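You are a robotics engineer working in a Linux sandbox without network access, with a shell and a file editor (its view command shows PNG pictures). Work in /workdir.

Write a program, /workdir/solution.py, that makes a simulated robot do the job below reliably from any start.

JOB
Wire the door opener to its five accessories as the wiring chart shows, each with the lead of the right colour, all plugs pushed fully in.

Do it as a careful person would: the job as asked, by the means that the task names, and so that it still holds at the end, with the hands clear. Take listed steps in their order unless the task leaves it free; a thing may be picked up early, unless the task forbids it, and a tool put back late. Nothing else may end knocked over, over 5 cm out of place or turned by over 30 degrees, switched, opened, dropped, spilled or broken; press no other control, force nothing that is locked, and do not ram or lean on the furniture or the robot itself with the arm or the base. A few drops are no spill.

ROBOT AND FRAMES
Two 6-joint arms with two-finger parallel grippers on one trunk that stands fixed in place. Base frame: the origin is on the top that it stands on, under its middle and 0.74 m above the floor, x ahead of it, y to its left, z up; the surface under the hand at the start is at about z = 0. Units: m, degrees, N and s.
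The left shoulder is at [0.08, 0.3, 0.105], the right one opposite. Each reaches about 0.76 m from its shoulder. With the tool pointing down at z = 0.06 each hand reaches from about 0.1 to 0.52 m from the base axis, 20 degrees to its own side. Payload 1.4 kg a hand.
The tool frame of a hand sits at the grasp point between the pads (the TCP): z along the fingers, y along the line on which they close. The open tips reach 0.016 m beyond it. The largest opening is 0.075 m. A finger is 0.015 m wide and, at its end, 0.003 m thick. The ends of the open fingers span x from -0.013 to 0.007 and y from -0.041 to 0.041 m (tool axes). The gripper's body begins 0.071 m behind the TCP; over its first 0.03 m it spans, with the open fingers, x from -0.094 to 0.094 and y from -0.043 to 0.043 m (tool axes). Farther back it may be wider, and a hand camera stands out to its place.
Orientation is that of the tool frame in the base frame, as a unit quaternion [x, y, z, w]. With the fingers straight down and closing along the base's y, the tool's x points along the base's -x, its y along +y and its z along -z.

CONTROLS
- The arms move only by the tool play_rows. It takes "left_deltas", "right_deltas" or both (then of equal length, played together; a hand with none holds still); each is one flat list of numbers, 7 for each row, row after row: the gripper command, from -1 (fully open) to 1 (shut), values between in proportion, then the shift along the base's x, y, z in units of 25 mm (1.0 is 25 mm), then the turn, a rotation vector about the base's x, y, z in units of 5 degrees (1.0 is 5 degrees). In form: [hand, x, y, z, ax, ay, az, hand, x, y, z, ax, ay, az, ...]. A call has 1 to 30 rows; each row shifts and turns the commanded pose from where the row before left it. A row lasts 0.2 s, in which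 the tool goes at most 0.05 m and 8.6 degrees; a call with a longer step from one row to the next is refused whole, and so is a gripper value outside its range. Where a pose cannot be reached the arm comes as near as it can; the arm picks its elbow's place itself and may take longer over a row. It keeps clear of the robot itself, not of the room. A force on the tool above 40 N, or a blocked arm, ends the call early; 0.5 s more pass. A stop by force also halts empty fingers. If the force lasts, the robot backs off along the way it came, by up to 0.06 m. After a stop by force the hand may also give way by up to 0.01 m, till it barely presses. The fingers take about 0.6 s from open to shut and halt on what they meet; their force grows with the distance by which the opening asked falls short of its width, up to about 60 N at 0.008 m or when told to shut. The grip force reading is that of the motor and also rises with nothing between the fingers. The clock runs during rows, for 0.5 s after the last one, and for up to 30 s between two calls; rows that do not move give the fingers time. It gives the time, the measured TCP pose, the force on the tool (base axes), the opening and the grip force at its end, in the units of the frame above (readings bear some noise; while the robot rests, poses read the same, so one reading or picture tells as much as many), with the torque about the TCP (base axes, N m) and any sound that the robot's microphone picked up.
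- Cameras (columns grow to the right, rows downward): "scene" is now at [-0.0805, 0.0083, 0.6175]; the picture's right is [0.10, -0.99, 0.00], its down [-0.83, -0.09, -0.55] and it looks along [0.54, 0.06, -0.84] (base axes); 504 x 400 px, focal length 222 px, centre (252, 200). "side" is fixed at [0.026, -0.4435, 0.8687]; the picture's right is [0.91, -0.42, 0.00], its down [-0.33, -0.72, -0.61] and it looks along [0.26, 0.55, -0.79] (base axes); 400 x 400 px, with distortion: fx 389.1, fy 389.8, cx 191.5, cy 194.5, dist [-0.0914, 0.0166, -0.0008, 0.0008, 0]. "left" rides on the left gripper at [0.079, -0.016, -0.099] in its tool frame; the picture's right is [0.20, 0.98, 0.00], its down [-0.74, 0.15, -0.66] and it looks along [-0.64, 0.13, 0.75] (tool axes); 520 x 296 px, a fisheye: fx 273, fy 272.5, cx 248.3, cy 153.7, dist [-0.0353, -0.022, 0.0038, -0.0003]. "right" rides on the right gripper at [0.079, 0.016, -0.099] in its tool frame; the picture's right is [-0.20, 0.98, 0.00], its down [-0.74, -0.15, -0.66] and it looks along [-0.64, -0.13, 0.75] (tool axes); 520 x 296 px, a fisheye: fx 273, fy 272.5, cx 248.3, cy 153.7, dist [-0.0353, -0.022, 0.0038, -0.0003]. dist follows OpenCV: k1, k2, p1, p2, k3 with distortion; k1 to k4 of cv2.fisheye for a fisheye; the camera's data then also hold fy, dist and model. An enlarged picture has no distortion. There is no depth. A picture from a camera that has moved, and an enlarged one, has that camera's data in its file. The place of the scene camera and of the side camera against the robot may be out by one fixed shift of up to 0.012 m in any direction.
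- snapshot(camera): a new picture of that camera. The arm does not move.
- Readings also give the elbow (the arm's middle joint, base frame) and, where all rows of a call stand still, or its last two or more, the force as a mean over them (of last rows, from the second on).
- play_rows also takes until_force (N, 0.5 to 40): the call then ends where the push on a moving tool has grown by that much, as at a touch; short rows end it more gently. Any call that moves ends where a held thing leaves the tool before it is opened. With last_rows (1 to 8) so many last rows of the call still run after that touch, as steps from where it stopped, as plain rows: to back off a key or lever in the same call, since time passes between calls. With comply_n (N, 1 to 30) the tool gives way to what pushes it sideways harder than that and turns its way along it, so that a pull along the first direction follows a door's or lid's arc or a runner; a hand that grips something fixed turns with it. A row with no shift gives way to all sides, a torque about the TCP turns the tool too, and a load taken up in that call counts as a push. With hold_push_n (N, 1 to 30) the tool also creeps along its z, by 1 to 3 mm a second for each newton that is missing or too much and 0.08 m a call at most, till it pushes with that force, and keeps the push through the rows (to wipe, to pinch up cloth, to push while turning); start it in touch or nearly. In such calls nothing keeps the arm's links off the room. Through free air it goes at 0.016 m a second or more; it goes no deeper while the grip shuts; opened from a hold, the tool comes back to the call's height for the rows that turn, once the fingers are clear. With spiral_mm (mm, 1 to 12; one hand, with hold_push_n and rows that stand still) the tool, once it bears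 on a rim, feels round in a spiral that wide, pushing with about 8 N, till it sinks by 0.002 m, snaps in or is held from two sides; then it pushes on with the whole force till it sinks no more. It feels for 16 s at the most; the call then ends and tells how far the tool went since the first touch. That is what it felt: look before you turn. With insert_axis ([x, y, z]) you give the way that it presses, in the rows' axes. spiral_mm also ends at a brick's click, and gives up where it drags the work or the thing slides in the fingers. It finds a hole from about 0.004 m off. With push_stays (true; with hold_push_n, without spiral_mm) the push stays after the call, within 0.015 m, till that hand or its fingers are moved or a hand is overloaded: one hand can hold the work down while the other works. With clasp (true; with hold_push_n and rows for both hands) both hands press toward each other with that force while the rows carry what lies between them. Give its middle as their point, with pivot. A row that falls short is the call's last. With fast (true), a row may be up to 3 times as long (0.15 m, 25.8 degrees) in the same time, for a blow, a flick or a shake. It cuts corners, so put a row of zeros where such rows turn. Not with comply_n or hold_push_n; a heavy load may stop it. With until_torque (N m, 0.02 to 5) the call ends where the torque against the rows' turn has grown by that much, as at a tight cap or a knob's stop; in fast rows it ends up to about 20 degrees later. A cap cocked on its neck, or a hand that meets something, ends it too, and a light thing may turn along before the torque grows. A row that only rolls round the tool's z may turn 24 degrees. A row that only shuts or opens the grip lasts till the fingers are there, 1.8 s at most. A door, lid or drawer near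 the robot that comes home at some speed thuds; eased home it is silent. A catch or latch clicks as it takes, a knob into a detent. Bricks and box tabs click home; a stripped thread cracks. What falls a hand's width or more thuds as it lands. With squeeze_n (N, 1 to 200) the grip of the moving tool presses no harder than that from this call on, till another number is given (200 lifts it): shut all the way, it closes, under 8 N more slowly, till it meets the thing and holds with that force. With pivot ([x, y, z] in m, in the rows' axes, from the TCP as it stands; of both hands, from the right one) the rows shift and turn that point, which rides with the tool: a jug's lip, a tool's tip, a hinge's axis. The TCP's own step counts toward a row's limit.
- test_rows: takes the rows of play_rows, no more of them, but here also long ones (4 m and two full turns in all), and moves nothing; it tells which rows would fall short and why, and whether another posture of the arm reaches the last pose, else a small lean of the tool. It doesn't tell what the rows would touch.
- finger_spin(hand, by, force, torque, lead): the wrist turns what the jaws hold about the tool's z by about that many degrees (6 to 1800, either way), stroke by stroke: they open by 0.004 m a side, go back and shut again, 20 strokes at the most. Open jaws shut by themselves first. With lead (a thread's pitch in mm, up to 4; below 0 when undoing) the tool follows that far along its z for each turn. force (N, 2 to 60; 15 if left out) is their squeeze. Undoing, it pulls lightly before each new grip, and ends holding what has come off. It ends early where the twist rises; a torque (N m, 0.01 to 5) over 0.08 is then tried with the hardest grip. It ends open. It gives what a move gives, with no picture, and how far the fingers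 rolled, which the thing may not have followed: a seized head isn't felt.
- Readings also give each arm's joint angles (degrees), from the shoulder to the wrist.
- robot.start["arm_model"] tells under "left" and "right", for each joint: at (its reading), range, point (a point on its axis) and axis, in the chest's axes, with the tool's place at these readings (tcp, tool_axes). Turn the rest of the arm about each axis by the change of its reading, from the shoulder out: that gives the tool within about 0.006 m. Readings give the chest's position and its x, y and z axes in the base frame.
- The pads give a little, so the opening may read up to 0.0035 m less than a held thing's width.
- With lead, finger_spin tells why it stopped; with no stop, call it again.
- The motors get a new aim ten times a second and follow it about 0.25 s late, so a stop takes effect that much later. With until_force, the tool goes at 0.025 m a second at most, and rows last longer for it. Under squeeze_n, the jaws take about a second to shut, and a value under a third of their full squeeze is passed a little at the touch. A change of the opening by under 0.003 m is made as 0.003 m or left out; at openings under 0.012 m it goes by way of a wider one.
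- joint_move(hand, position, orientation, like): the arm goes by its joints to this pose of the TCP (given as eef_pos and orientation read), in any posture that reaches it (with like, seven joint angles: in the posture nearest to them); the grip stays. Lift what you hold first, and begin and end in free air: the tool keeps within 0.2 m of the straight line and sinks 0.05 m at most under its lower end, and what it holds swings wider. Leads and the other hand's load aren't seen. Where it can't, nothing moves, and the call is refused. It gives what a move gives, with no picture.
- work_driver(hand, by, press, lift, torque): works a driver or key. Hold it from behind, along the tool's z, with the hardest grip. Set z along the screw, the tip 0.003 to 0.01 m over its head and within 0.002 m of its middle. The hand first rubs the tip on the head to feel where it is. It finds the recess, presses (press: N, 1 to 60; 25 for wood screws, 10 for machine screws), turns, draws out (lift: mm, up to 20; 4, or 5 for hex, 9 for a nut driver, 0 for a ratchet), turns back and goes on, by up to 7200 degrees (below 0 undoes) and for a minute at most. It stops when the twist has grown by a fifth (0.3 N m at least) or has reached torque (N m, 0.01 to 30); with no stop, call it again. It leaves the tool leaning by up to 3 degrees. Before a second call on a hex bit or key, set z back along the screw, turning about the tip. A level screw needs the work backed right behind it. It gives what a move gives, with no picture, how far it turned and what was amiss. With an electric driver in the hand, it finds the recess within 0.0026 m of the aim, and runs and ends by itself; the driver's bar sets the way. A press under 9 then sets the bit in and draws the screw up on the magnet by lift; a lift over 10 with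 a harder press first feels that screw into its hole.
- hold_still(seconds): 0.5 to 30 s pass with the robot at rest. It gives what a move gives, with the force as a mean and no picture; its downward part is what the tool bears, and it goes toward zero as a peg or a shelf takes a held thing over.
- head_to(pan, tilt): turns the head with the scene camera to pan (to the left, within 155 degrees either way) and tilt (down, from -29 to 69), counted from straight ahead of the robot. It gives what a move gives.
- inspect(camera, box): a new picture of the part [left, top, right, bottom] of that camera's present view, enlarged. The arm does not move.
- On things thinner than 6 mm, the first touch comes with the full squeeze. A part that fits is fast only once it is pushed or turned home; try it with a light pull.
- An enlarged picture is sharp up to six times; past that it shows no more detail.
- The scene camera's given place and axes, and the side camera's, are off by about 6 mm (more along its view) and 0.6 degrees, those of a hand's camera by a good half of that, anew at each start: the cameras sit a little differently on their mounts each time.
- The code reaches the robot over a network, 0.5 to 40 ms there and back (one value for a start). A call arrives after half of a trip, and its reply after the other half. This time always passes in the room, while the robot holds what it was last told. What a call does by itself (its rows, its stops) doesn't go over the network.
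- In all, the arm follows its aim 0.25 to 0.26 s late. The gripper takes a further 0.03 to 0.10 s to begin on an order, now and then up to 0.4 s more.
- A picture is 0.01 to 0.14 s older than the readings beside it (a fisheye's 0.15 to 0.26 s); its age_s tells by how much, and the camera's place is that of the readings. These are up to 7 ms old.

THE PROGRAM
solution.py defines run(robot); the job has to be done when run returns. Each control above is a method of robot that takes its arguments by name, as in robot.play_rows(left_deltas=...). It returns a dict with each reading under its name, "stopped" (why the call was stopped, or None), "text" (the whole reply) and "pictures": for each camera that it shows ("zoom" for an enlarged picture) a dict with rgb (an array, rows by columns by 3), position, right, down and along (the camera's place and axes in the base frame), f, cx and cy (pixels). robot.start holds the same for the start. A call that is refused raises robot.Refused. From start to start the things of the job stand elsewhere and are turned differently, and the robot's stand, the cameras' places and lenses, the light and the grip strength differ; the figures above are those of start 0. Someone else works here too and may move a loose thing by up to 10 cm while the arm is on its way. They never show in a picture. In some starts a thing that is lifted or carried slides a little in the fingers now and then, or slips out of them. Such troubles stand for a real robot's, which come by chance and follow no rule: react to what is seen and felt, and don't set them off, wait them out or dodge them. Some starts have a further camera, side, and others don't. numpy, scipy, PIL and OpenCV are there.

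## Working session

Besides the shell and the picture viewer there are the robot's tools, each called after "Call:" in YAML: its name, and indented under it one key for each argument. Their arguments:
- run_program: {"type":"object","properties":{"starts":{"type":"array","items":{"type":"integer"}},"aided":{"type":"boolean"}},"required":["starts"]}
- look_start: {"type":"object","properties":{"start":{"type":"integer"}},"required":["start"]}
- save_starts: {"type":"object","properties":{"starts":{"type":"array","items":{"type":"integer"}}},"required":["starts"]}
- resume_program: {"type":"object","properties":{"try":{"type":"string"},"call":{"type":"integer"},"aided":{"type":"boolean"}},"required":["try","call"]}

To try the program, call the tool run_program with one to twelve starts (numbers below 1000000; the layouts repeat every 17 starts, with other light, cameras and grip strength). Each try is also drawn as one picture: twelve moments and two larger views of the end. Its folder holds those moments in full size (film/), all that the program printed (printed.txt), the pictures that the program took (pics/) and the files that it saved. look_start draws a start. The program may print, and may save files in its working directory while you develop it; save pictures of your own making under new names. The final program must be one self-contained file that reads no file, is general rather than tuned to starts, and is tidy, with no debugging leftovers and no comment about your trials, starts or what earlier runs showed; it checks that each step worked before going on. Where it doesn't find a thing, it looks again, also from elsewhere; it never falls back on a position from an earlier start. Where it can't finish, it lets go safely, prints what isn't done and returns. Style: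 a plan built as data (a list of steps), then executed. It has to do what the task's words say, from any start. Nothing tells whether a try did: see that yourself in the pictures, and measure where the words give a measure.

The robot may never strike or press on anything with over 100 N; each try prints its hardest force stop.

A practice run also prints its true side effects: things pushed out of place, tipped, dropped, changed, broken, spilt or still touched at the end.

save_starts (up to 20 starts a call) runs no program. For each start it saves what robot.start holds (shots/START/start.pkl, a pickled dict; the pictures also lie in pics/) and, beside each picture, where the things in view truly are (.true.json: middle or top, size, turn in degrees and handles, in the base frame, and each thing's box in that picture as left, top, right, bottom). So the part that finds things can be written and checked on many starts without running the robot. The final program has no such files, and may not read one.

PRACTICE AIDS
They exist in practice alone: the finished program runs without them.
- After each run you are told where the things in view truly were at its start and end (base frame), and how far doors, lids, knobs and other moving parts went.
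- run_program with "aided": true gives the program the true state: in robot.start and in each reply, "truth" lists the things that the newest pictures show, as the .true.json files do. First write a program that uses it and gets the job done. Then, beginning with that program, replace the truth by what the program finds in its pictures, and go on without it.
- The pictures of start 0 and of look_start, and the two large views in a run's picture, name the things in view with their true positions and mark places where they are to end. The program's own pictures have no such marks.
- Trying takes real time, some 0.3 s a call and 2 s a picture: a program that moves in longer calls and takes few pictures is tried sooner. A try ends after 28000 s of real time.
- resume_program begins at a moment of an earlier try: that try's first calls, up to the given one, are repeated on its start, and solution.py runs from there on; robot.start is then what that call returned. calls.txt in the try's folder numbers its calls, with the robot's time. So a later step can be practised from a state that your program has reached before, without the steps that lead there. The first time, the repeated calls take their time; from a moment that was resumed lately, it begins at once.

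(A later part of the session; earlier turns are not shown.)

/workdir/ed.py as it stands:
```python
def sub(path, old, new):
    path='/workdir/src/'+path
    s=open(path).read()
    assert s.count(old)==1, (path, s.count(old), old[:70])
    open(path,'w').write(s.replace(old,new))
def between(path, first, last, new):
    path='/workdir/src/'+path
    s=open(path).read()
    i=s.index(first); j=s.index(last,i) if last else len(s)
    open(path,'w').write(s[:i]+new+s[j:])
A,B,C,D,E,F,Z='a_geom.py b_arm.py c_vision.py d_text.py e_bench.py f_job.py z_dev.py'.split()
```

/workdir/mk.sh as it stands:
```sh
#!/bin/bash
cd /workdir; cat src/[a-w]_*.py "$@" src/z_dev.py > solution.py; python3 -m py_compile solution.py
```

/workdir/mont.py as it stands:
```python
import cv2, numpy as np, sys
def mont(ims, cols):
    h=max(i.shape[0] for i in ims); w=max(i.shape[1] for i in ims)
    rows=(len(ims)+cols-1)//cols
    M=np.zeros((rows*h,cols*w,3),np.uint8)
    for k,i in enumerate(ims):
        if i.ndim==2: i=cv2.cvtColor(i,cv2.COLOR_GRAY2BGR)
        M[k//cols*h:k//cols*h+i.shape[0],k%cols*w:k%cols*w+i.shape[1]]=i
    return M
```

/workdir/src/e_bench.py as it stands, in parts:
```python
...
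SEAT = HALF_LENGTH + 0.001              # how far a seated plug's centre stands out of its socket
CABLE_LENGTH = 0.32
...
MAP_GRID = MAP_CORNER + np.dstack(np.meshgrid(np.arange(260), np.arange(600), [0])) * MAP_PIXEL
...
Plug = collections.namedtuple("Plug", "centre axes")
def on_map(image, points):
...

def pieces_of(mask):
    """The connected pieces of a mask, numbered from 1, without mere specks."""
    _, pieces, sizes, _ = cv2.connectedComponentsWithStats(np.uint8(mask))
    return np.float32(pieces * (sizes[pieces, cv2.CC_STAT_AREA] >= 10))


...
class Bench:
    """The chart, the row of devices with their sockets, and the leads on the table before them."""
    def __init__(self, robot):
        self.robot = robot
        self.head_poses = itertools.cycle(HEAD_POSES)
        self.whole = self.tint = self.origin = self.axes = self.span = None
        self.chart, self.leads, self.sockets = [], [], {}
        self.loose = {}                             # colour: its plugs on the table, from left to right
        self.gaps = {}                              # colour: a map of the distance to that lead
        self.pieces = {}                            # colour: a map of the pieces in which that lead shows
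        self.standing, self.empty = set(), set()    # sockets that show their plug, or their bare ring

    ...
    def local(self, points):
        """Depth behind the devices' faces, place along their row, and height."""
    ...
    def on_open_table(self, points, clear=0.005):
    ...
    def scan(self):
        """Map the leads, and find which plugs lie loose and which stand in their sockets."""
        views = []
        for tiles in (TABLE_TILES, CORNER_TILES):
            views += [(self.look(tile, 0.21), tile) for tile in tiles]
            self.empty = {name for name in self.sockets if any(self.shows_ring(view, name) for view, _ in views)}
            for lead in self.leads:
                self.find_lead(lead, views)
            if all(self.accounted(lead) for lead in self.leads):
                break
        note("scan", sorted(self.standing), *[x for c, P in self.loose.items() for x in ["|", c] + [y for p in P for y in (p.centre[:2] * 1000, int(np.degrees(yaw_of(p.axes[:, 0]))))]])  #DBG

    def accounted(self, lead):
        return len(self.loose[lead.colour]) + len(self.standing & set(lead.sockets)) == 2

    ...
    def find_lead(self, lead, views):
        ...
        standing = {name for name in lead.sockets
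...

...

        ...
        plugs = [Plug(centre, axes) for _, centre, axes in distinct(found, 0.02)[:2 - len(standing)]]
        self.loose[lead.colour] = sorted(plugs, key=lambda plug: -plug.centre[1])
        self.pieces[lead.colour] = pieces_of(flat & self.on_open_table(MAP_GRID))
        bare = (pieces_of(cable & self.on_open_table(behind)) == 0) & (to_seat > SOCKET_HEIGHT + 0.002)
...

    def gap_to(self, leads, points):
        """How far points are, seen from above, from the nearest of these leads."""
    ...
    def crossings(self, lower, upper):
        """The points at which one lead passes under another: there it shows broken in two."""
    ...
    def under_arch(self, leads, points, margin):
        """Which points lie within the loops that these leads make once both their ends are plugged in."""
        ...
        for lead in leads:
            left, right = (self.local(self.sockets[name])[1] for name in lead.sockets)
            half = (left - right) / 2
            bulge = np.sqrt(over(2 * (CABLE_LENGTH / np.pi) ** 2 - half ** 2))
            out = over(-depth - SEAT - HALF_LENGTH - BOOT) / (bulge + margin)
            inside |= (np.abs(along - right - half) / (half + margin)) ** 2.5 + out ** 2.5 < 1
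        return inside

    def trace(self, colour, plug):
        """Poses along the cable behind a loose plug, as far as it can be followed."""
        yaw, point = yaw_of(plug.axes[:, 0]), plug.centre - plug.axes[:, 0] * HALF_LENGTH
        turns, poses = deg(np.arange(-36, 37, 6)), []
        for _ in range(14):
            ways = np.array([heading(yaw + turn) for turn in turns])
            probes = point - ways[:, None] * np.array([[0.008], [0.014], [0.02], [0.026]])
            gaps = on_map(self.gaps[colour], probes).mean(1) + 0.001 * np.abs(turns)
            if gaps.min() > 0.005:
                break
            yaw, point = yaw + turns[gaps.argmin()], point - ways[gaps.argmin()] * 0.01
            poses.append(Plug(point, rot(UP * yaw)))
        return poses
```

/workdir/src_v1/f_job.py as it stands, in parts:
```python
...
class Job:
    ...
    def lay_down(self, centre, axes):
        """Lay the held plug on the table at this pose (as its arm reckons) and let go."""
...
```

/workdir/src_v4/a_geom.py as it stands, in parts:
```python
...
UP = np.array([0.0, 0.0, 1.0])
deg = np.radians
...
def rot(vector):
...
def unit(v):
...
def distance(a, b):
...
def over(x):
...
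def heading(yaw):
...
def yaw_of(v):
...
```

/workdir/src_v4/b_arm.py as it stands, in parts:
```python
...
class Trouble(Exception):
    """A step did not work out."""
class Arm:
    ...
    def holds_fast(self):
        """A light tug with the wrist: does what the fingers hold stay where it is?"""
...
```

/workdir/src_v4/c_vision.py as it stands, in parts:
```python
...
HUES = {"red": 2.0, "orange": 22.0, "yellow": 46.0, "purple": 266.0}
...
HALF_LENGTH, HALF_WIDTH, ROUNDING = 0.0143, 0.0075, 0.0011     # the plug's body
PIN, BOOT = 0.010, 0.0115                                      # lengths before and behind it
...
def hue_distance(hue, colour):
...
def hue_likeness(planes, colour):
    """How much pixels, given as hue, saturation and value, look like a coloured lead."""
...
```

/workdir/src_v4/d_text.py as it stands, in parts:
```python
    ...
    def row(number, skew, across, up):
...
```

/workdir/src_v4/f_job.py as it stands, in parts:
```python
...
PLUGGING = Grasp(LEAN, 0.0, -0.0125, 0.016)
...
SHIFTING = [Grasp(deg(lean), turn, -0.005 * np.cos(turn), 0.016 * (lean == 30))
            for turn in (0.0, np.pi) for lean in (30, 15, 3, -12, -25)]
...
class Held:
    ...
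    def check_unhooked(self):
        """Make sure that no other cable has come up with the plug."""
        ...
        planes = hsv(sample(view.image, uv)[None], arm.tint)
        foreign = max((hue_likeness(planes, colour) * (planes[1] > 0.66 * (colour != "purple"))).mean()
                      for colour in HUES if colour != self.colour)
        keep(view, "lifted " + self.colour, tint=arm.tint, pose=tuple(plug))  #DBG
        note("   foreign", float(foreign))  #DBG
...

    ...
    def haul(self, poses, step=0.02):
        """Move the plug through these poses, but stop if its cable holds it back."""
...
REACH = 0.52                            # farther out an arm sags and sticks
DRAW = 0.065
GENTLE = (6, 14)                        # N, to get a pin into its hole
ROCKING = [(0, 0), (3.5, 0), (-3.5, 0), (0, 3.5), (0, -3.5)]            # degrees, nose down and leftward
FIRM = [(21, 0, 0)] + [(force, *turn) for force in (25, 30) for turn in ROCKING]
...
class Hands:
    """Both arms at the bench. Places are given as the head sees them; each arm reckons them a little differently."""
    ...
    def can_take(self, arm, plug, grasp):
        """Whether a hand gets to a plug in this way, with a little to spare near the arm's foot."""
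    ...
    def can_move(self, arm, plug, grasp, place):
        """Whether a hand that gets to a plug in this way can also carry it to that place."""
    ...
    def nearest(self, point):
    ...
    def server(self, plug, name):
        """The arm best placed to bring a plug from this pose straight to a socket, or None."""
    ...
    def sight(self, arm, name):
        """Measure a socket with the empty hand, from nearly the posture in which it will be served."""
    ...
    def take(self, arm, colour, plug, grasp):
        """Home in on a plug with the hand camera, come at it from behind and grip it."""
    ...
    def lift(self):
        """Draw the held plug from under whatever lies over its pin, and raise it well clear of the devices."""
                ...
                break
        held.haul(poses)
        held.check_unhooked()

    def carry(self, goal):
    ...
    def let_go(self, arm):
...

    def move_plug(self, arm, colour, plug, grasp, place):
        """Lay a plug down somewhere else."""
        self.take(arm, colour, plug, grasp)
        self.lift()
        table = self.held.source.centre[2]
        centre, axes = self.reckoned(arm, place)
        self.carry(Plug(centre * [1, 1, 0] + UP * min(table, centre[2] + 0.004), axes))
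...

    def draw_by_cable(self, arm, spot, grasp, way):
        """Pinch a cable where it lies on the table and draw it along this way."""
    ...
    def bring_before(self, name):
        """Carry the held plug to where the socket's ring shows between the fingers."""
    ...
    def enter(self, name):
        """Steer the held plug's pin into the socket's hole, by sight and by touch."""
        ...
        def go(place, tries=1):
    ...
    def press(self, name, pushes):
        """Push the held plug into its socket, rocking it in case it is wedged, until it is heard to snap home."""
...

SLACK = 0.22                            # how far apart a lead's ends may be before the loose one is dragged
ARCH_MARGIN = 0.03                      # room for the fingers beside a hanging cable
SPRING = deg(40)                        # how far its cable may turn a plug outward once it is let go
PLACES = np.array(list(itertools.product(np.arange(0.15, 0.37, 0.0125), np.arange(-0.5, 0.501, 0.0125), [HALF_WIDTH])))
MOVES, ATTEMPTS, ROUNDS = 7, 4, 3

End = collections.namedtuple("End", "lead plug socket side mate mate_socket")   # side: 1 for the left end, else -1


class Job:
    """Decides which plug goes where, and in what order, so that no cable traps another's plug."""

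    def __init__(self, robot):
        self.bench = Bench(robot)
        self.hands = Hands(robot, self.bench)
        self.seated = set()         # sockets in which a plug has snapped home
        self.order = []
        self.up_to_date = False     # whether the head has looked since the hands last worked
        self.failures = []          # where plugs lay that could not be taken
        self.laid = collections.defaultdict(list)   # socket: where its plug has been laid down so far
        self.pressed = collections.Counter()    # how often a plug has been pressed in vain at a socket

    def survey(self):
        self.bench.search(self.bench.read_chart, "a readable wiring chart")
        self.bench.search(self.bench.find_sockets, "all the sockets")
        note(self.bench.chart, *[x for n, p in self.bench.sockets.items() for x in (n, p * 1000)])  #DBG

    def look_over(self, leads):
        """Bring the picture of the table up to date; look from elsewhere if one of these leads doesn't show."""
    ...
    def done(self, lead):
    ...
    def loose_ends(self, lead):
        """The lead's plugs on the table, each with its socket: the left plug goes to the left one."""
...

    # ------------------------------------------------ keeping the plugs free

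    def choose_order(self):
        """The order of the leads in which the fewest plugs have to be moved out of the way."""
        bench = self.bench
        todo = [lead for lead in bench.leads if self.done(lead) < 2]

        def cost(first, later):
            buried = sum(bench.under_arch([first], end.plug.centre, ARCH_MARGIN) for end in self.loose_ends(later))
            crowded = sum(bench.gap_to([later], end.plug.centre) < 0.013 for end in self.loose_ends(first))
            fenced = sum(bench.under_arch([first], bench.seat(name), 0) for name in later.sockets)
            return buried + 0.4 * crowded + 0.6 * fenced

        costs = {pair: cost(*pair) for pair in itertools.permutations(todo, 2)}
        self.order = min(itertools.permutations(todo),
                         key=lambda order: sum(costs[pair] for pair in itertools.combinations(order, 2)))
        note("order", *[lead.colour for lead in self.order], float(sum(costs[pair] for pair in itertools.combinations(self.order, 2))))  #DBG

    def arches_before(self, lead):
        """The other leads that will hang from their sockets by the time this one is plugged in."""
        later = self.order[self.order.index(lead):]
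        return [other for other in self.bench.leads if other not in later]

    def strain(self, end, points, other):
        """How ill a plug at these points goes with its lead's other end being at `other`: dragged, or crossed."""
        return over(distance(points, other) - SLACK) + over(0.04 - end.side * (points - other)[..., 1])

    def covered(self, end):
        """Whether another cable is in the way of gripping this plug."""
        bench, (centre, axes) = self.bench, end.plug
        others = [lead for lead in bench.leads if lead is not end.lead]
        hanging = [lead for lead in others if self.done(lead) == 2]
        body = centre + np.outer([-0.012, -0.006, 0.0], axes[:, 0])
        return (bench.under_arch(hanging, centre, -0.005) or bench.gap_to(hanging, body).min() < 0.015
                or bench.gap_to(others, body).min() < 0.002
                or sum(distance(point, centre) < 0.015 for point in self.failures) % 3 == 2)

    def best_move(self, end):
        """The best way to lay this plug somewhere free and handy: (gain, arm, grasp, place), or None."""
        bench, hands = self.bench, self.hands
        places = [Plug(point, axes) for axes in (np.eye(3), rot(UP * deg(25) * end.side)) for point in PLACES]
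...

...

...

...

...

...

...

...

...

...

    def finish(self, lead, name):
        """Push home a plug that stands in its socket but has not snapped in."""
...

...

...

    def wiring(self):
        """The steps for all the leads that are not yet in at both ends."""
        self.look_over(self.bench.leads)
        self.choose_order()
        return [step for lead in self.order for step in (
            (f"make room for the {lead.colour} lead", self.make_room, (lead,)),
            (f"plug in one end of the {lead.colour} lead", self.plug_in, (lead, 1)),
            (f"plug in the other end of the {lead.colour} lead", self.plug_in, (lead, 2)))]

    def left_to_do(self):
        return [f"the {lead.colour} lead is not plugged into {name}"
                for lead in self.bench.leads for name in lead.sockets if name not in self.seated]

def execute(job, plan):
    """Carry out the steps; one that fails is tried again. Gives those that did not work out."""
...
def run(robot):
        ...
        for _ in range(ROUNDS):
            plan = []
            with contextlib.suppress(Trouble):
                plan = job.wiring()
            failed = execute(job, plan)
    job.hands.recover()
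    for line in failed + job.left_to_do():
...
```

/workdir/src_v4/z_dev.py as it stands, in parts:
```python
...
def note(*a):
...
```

View /workdir/v/a.png

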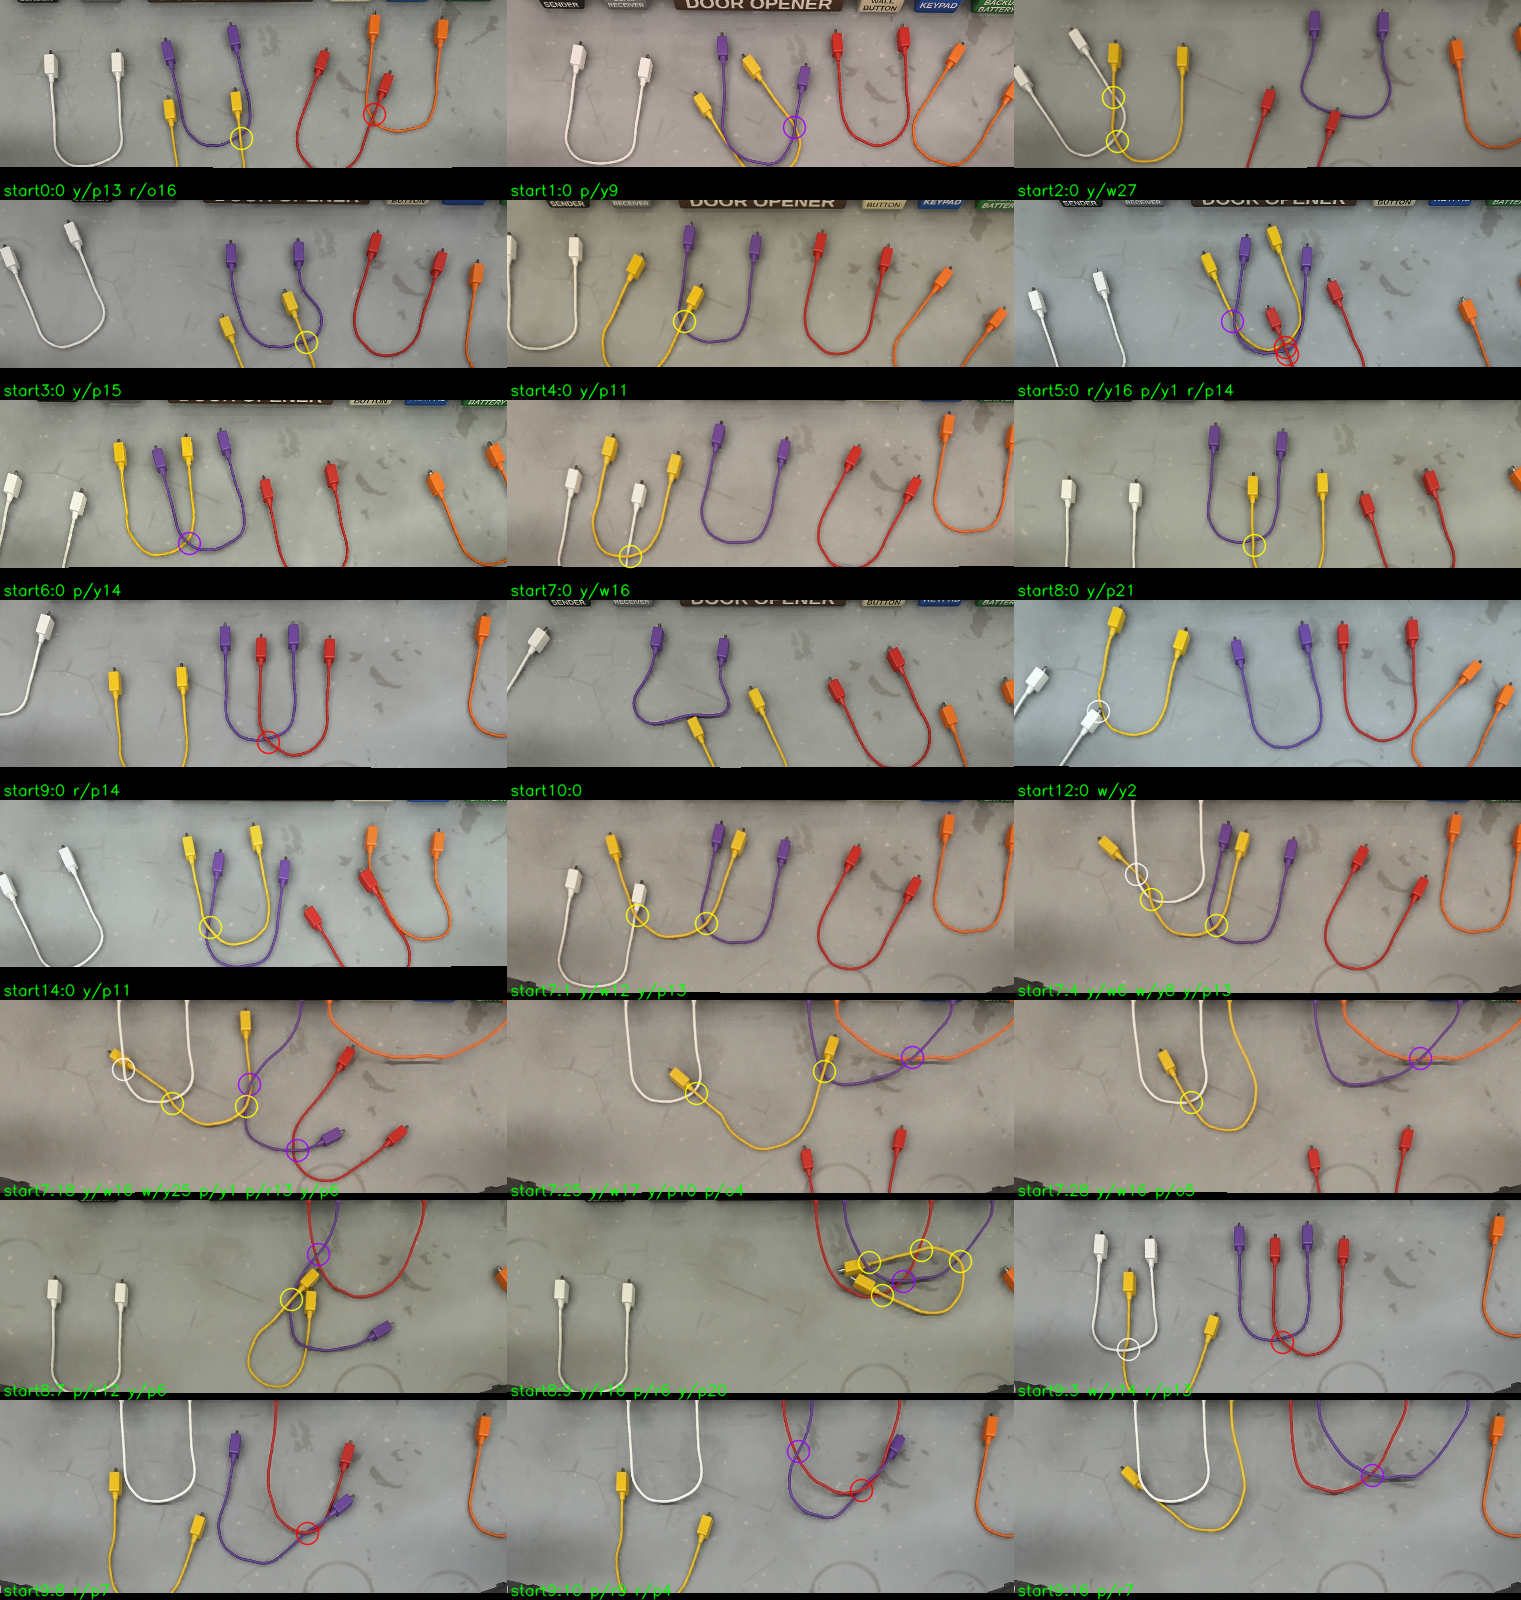

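```bash
cd /workdir && python3 - <<'EOF'
from ed import *
between(E,'    def crossings(self','    def under_arch(self','''    def crossings(self, lower, upper):
        """The points at which one lead passes under another: its pieces join up only by way of that one."""
        pieces, step = self.pieces[lower.colour], np.ones((3, 3))
        cover = cv2.dilate(self.pieces[upper.colour], step) > 0
        highest, lowest = pieces, np.where(pieces > 0, pieces, np.inf)
        for _ in range(14):
            highest = np.where(cover, cv2.dilate(highest, step), highest)
            lowest = np.where(cover, cv2.erode(lowest, step), lowest)
        return MAP_GRID[(highest > lowest) & (pieces == 0)]

''')
EOF
time python3 t16.py 015_start0 015_start1 015_start2 015_start3 015_start4 015_start5 015_start6 015_start7 015_start8 015_start9 014_start10 015_start12 015_start14 024_start7:1,4,18,25,28 024_start8:7,9 024_start9:3,8,10,16
```

```text
real	1m17.910s
user	1m17.216s
sys	0m2.131s
```

View /workdir/v/a.png

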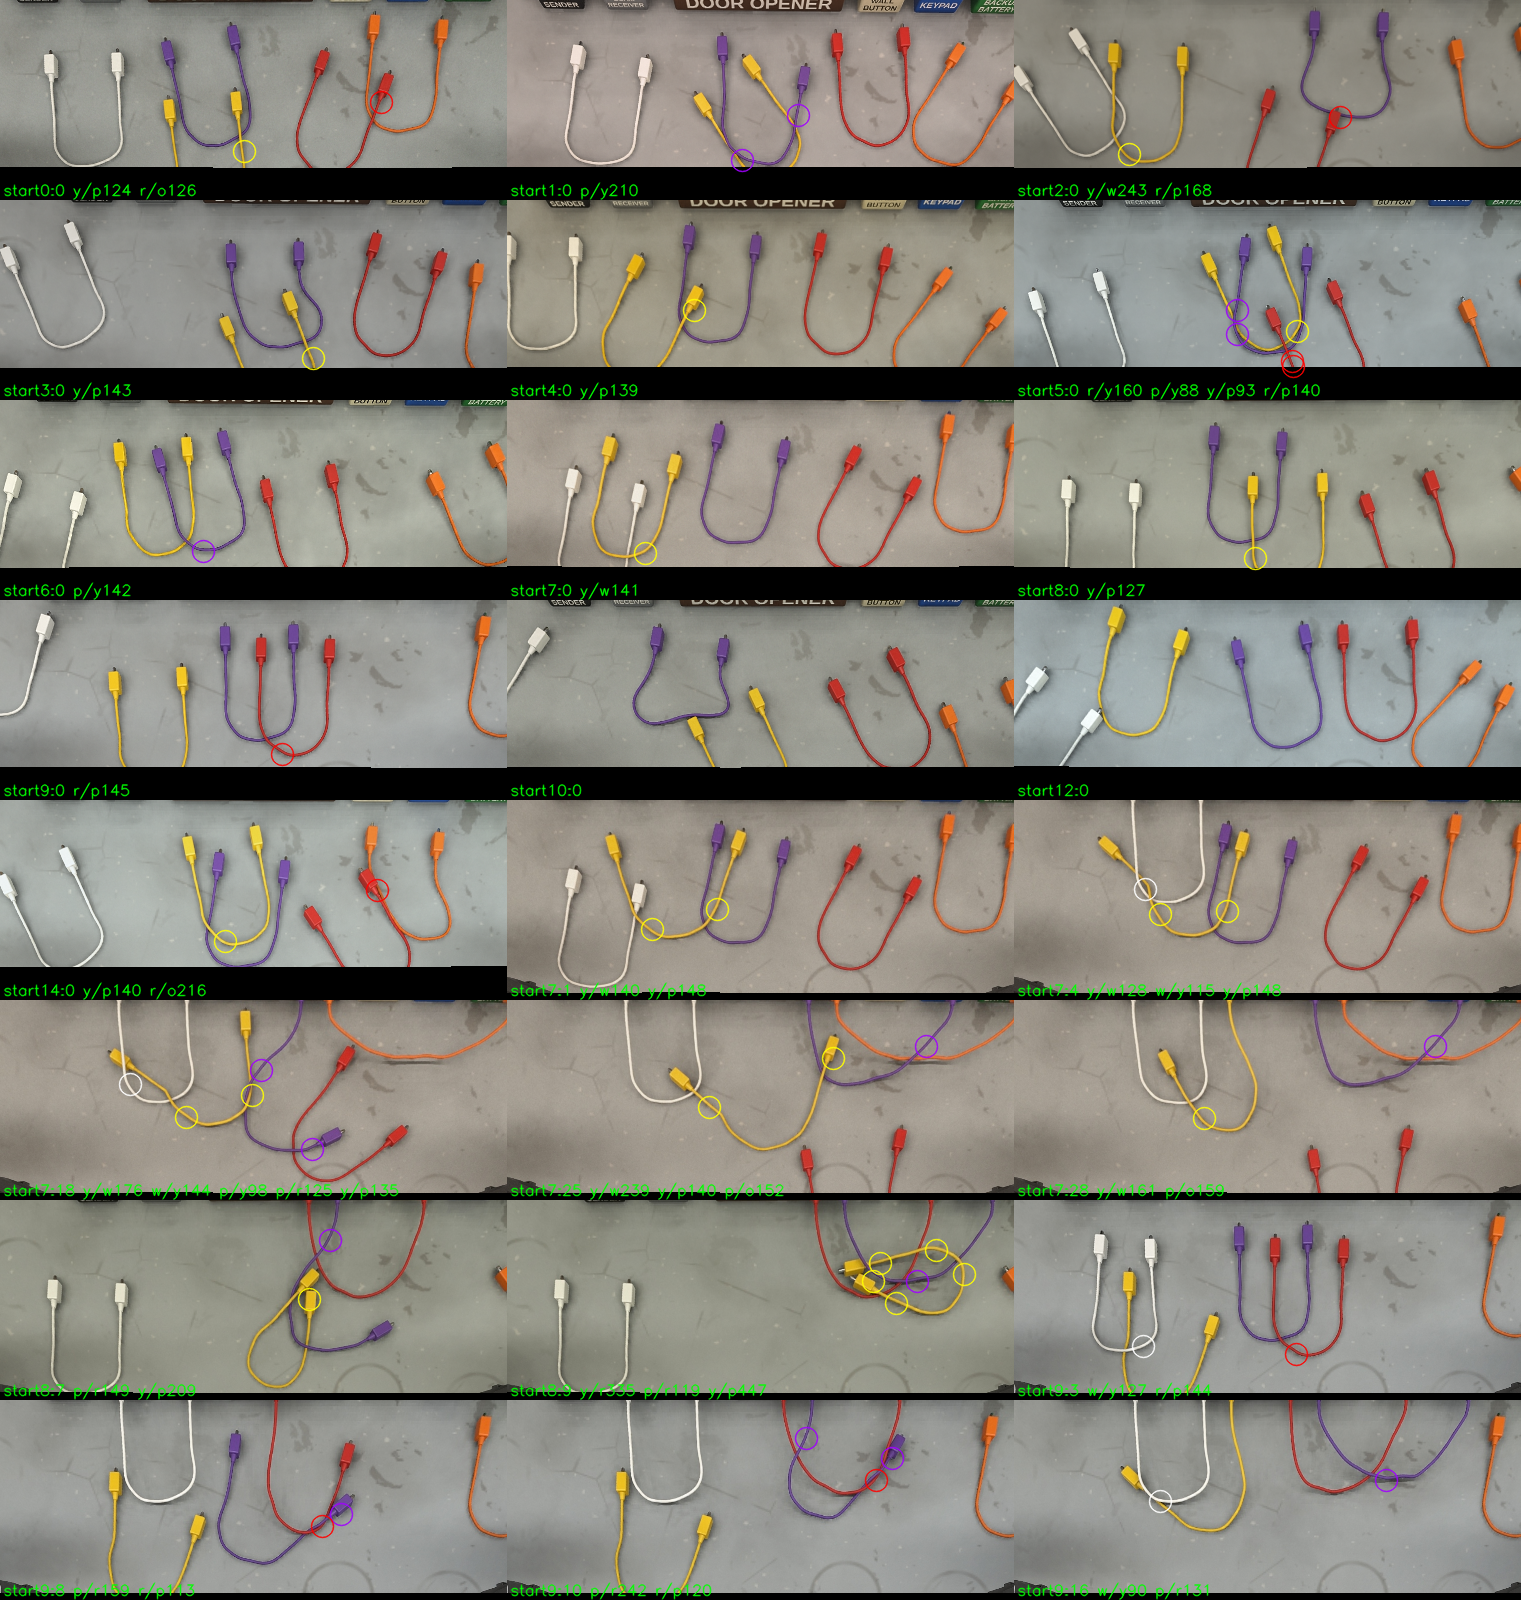

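```bash
cd /workdir && python3 - <<'EOF'
from ed import *
between(E,'    def crossings(self','    def under_arch(self','''    def lies_under(self, lower, upper):
        """Whether one lead passes under another: then it shows in pieces that join up only by way of that one."""
        pieces, step = self.pieces[lower.colour], np.ones((3, 3))
        cover = cv2.dilate(self.pieces[upper.colour], step) > 0
        highest, lowest = pieces, np.where(pieces > 0, pieces, np.inf)
        for _ in range(14):
            highest = np.where(cover, cv2.dilate(highest, step), highest)
            lowest = np.where(cover, cv2.erode(lowest, step), lowest)
        return bool(np.any(highest > lowest))

    def extent(self, lead):
        """The places of a lead's left and right sockets along the row."""
        return [self.local(self.sockets[name])[1] for name in lead.sockets]

    def apart(self, lead, other):
        """Whether two leads will hang side by side without crossing."""
        lefts, rights = zip(self.extent(lead), self.extent(other))
        return max(rights) > min(lefts)

''')
sub(E,'''            left, right = (self.local(self.sockets[name])[1] for name in lead.sockets)
            half = (left - right) / 2
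            bulge = np.sqrt(over(2 * (CABLE_LENGTH / np.pi) ** 2 - half ** 2))
            out = over(-depth - SEAT - HALF_LENGTH - BOOT) / (bulge + margin)
''','''            left, right = self.extent(lead)
            half = (left - right) / 2
            out = over(-depth - SEAT - HALF_LENGTH - BOOT) / (bulge(left - right) + margin)
''')
sub(E,'''def pieces_of(mask):''','''def bulge(span):
    """How far a cable bows out between plugs that are this far apart."""
    return np.sqrt(over(2 * (CABLE_LENGTH / np.pi) ** 2 - (span / 2) ** 2))


def courses(points, other):
    """Roughly how a cable would lie from a plug at each of these points towards its other plug."""
    angles = np.linspace(0, 0.85 * np.pi, 60)[:, None]
    chords = points[:, None] + (other - points)[:, None] * (1 - np.cos(angles)) / 2
    return chords - heading(0) * (HALF_LENGTH + BOOT + bulge(distance(points, other))[:, None, None] * np.sin(angles))


def pieces_of(mask):''')
sub(E,'''        self.loose[lead.colour] = sorted(plugs, key=lambda plug: -plug.centre[1])
''','''        leftward = np.cross(UP, sum((plug.axes[:, 0] for plug in plugs), 0.4 * heading(0)))
        self.loose[lead.colour] = sorted(plugs, key=lambda plug: -plug.centre @ leftward)
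''')
sub(E,'''        self.standing, self.empty = set(), set()''','''        self.above = {}                             # lead: the leads that it passes under
        self.standing, self.empty = set(), set()''')
sub(E,'''        note("scan", ''','''        self.above = {lead: [other for other in self.others(lead) if self.lies_under(lead, other)]
                      for lead in self.leads}
        note("scan", *[f"{o.colour[0]}/{l.colour[0]}" for l in self.leads for o in self.above[l]], ''')
sub(E,'''    def accounted(self, lead):''','''    def others(self, lead):
        return [other for other in self.leads if other is not lead]

    def accounted(self, lead):''')
between(E,'    def trace(self',None,'''    def trace(self, colour, plug):
        """Poses along the cable behind a loose plug, as far as it can be followed, hidden stretches aside."""
        yaw, point = yaw_of(plug.axes[:, 0]), plug.centre - plug.axes[:, 0] * HALF_LENGTH
        turns, poses = deg(np.arange(-30, 31, 5)), []
        for _ in range(20):
            ways = np.array([heading(yaw + turn) for turn in turns])
            probes = point - ways[:, None] * np.array([[8], [12], [16], [20], [26], [34], [42], [50]]) / 1000
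            gaps = np.minimum(on_map(self.gaps[colour], probes), 0.006).mean(1) + 0.0005 * np.abs(turns)
            if gaps.min() > 0.0056:
                break
            yaw, point = yaw + turns[gaps.argmin()], point - ways[gaps.argmin()] * 0.01
            if on_map(self.gaps[colour], point) < 0.003:
                poses.append(Plug(point, rot(UP * yaw)))
        return poses
''')

sub(F,'''        foreign = max((hue_likeness(planes, colour) * (planes[1] > 0.66 * (colour != "purple"))).mean()
                      for colour in HUES if colour != self.colour)
''','''        own = 180 if self.colour == "white" else hue_distance(planes[0], self.colour)    # a sheen shifts its hue
        foreign = max(np.mean(hue_likeness(planes, colour) * (planes[1] > 0.66 * (colour != "purple"))
                              * (4 * hue_distance(planes[0], colour) < own)) for colour in HUES)
''')
sub(F,'''        held.haul(poses)
        held.check_unhooked()
''','''        held.haul(poses)
''')
sub(F,'''    def move_plug(self, arm, colour, plug, grasp, place):
        """Lay a plug down somewhere else."""
        self.take(arm, colour, plug, grasp)
        self.lift()
        table = self.held.source.centre[2]
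''','''    def lay_down(self, place):
        """Carry the held plug to this place on the table and let it go."""
        arm, table = self.held.arm, self.held.source.centre[2]
''')
sub(F,'DRAW = 0.065\n','')
between(F,'SLACK = 0.22','    def survey(self)','''SLACK = 0.22                            # how far apart a lead's ends may be before the loose one is dragged
ARCH_MARGIN = 0.03                      # room for the fingers beside a hanging cable
SPRING = deg(40)                        # how far its cable may turn a plug outward once it is let go
PLACES = np.array(list(itertools.product(np.arange(0.15, 0.37, 0.0125), np.arange(-0.5, 0.501, 0.0125), [HALF_WIDTH])))
DRAWS = (0.11, 0.085, 0.06, 0.04)
MOVES, ATTEMPTS, ROUNDS = 8, 4, 3

End = collections.namedtuple("End", "lead plug socket side mate mate_socket")   # side: 1 for the left end, else -1


class Job:
    """Decides which plug goes where, and in what order, so that no cable traps or drags another's plug."""

    def __init__(self, robot):
        self.bench = Bench(robot)
        self.hands = Hands(robot, self.bench)
        self.seated = set()         # sockets in which a plug has snapped home
        self.lead = None            # the lead whose turn it is
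        self.later = []             # the leads that come after it, in their order
        self.up_to_date = False     # whether the head has looked since the hands last worked
        self.laid = collections.defaultdict(list)   # socket: where its plug has been laid down so far
        self.fumbled = collections.Counter()        # socket: how often its plug could not be handled
        self.pressed = collections.Counter()        # socket: how often its plug has been pressed in vain

''')
between(F,'    # ------------------------------------------------ keeping the plugs free','    def finish(self','''    # ------------------------------------------------ keeping the plugs free

    def hanging(self):
        return [lead for lead in self.bench.leads if self.done(lead) == 2]

    def held_down(self, lead):
        """Whether a loose lead lies over this one, and would be dragged along with it."""
        return any(other not in self.hanging() for other in self.bench.above[lead])

    def choose_lead(self):
        """Order the leads from the top of the heap down, and so that few plugs have to be moved out of the way."""
        bench = self.bench
        self.look_over([])

        def cost(first, later):
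            buried = sum(bench.under_arch([first], end.plug.centre, ARCH_MARGIN) for end in self.loose_ends(later))
            crowded = sum(bench.gap_to([later], end.plug.centre) < 0.013 for end in self.loose_ends(first))
            fenced = sum(bench.under_arch([first], bench.seat(name), 0) for name in later.sockets)
            return 5 * (later in bench.above[first]) + buried + 0.4 * crowded + 0.6 * fenced

        costs = {pair: cost(*pair) for pair in itertools.permutations(self.later, 2)}
        self.lead, *self.later = min(itertools.permutations(self.later),
                                     key=lambda order: sum(costs[pair] for pair in itertools.combinations(order, 2)))
        note("order", *[lead.colour for lead in [self.lead] + self.later])  #DBG

    def before(self, lead):
        """The other leads that will hang from their sockets by the time this one is plugged in."""
        order = [self.lead] + self.later
        return [other for other in self.bench.leads if other not in order[order.index(lead):]]

    def strain(self, end, points, other):
        """How ill a plug at these points goes with its lead's other end being at `other`: dragged, or crossed."""
        return over(distance(points, other) - SLACK) + over(0.04 - end.side * (points - other)[..., 1])

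    def covered(self, end):
        """Whether another cable is in the way of gripping this plug, or would be caught by lifting it."""
        bench, lead, (centre, axes) = self.bench, end.lead, end.plug
        overhead = [other for other in self.hanging() if lead not in bench.above[other] or other in bench.above[lead]]
        trapping = [other for other in overhead if bench.apart(lead, other)]
        body = centre + np.outer([-0.012, -0.006, 0.0], axes[:, 0])
        return (bench.under_arch(trapping, centre, 0) or bench.gap_to(overhead, body).min() < 0.012
                or bench.gap_to(bench.others(lead), body).min() < 0.002)

    def best_move(self, end):
        """The best way to lay this plug somewhere free and handy: (gain, arm, grasp, place), or None."""
        bench, hands = self.bench, self.hands
        places = [Plug(point, axes) for axes in (np.eye(3), rot(UP * deg(25) * end.side)) for point in PLACES]
        places.append(end.plug)
        points = np.array([place.centre for place in places])
        forward = np.array([place.axes[:, 0] for place in places])
        footprint = points[:, None] + forward[:, None] * np.array([[0.022], [0], [-0.02], [-0.04]])
        handiness = (0.4 * distance(points, bench.seat(end.socket))
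                     + self.strain(end, points, bench.seat(end.mate_socket))
                     + 3 * self.strain(end, points, end.mate + [0, 0.02 * end.side, 0]))
        crossed = {other: bench.gap_to([other], courses(points, end.mate)).min(1) < 0.004
                   for other in bench.others(end.lead) if other not in self.hanging()}
        costs = (handiness + 0.3 * distance(points, end.plug.centre) + 0.03 * np.abs(forward[:, 1])
                 + 5 * over(0.028 - bench.gap_to(bench.others(end.lead), footprint).min(1))
                 + sum(0.1 * (distance(points, tried) < 0.03) for tried in self.laid[end.socket])
                 + sum(crosses * (0.1 if other in self.before(end.lead) else 0.02) for other, crosses in crossed.items()))
        free = (bench.on_open_table(points, 0.065) & ~np.asarray(crossed.get(self.lead, False))
                & ~bench.under_arch(self.before(end.lead), points, ARCH_MARGIN + 0.012))
        ways = [(arm, grasp) for grasp in SHIFTING for arm in hands.nearest(end.plug.centre)
                if hands.can_take(arm, end.plug, grasp)]
        ways.sort(key=lambda way: distance(way[0].points[0], end.plug.centre) > 0.45)
        for index in [index for index in np.argsort(costs[:-1]) if free[index]][:600 * bool(ways)]:
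            place = places[index]
            sprung = Plug(place.centre, rot(UP * SPRING * end.side))
            if hands.server(place, end.socket) and hands.server(sprung, end.socket):
                for arm, grasp in ways:
                    if hands.can_move(arm, end.plug, grasp, place):
                        return handiness[-1] - handiness[index], arm, grasp, place
        return None

    @contextlib.contextmanager
    def holding(self, arm, end, grasp):
        """Pick a plug up to carry it somewhere, and keep count of how often that goes wrong."""
        self.up_to_date = False
        self.fumbled[end.socket] += 1
        self.hands.take(arm, end.lead.colour, end.plug, grasp)
        self.hands.lift()
        if self.fumbled[end.socket] <= ATTEMPTS:
            self.hands.held.check_unhooked()
        yield
        self.fumbled[end.socket] = 0

    def shift(self, ends, least_gain=-np.inf):
        """Lay one of these plugs in a better place. False if there is no such move."""
        moves = [(*move, end) for move, end in zip(map(self.best_move, ends), ends) if move and move[0] > least_gain]
        if not moves:
            return False
        gain, arm, grasp, place, end = max(moves, key=lambda move: move[0])
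        note("-- shift", end.lead.colour, end.plug.centre * 1000, arm.side, np.degrees(np.array(grasp[:2])), place.centre * 1000, np.degrees(yaw_of(place.axes[:, 0])), gain)  #DBG
        self.laid[end.socket].append(place.centre)
        with self.holding(arm, end, grasp):
            self.hands.lay_down(place)
        return True

    def draw(self, end):
        """Draw a plug by its cable from under what covers it, or else towards the open middle of the table.

        False if no hand gets to the cable."""
        bench, hands = self.bench, self.hands
        spots = bench.trace(end.lead.colour, end.plug)[2:]
        spots.sort(key=lambda spot: 0.1 * distance(spot.centre, end.plug.centre)
                   + over(0.025 - bench.gap_to(bench.others(end.lead), spot.centre))
                   + 0.03 * bench.under_arch(self.hanging(), spot.centre, 0.015))
        inward = unit(np.array([0.26, 0.12 * np.sign(end.plug.centre[1]), HALF_WIDTH]) - end.plug.centre)
        covered = self.covered(end)
        for spot, length in itertools.product(spots, DRAWS):
            if length > max(distance(spots[0].centre, end.plug.centre) + 0.02, DRAWS[2]):
                continue
            way = length * (-spot.axes[:, 0] if covered else inward)
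            for grasp, arm in itertools.product(SHIFTING, hands.nearest(spot.centre)):
                if not grasp.run_up and all(hands.can_take(arm, Plug(spot.centre + step, spot.axes), grasp)
                                            for step in (0, way)):
                    note("-- draw", end.lead.colour, end.plug.centre * 1000, arm.side, np.degrees(np.array(grasp[:2])), spot.centre * 1000, way * 1000)  #DBG
                    self.up_to_date = False
                    hands.draw_by_cable(arm, spot, grasp, way)
                    return True
        return False

    def make_room(self):
        """Move the plugs of the leads still to come from where this one is going to hang, as far as they lie free."""
        for _ in range(MOVES):
            self.look_over([])
            buried = [end for lead in self.later if not self.held_down(lead) for end in self.loose_ends(lead)
                      if self.bench.under_arch([self.lead], end.plug.centre, ARCH_MARGIN) and not self.covered(end)]
            if self.done(self.lead) == 2 or not self.shift(buried):
                return

    # ------------------------------------------------ plugging in

    def plug_in(self, count):
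        """Go on until `count` ends of the lead are home."""
        bench, lead = self.bench, self.lead
        for move in itertools.count():
            self.look_over([lead])
            half_in = sorted(bench.standing & set(lead.sockets) - self.seated)
            ends = self.loose_ends(lead)
            if self.done(lead) >= count:
                return
            if move == MOVES:
                raise Trouble(f"could not lay the {lead.colour} lead ready")
            if half_in:
                self.finish(lead, half_in[0])
            elif not ends:
                raise Trouble(f"could not find a loose {lead.colour} plug")
            elif not self.advance(ends, move):
                raise Trouble(f"neither hand gets to the {lead.colour} plug or its cable")

    def advance(self, ends, move):
        """Make the first possible move of these: free a plug, bring the lead nearer, plug it in, fetch it in reach."""
        def drag(end):
            seat = self.bench.seat(end.socket)
            return sum(self.strain(mate, mate.plug.centre, seat) for mate in ends if mate is not end)

        free = [end for end in ends if not self.covered(end)]
        end = min(ends, key=lambda e: drag(e) + 0.02 * (not any(e is f for f in free))
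                  + 0.01 * (not self.hands.server(e.plug, e.socket)) + 0.001 * distance(e.mate, self.bench.seat(e.socket)))
        note("-- ends", *[x for e in ends for x in (e.socket, drag(e), bool(self.covered(e)))])  #DBG
        stuck = move == 0 and self.fumbled[end.socket] % 3 == 2
        return (move < 3 and any(self.draw(e) for e in ends if self.covered(e))
                or stuck and (self.draw(end) or self.shift([end]))
                or move < 5 and drag(end) > 0.03 and self.shift(free, 0.015)
                or self.connect(end) or self.shift([end]) or self.draw(end))

    def connect(self, end):
        """Take a plug to its socket and push it home. False if no hand can do so from where it lies."""
        hands = self.hands
        arm = hands.server(end.plug, end.socket)
        if arm is None:
            return False
        note("-- connect", end.lead.colour, end.socket, arm.side)  #DBG
        hands.sight(arm, end.socket)
        with self.holding(arm, end, PLUGGING):
            hands.bring_before(end.socket)
        arm.snapped = False
        hands.enter(end.socket)
        if hands.press(end.socket, FIRM):
            self.seated.add(end.socket)
        elif not arm.holds_fast():
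            raise Trouble(f"the plug does not hold in {end.socket}")
        hands.let_go(arm)
        return True

''')
between(F,'    def wiring(self)','    def left_to_do','''    def wiring(self):
        """The steps for all the leads that are not yet in at both ends."""
        with contextlib.suppress(Trouble):
            self.look_over(self.bench.leads)
        self.later = [lead for lead in self.bench.leads if self.done(lead) < 2]
        return len(self.later) * [("choose the next lead", self.choose_lead, ()),
                                  ("make room for a lead", self.make_room, ()),
                                  ("plug in a lead's one end", self.plug_in, (1,)),
                                  ("make room for a lead", self.make_room, ()),
                                  ("plug in a lead's other end", self.plug_in, (2,))]

''')
sub(F,'''            plan = []
            with contextlib.suppress(Trouble):
                plan = job.wiring()
            failed = execute(job, plan)
''','''            failed = execute(job, job.wiring())
''')
EOF
./mk.sh
```

```text
(no output)
```

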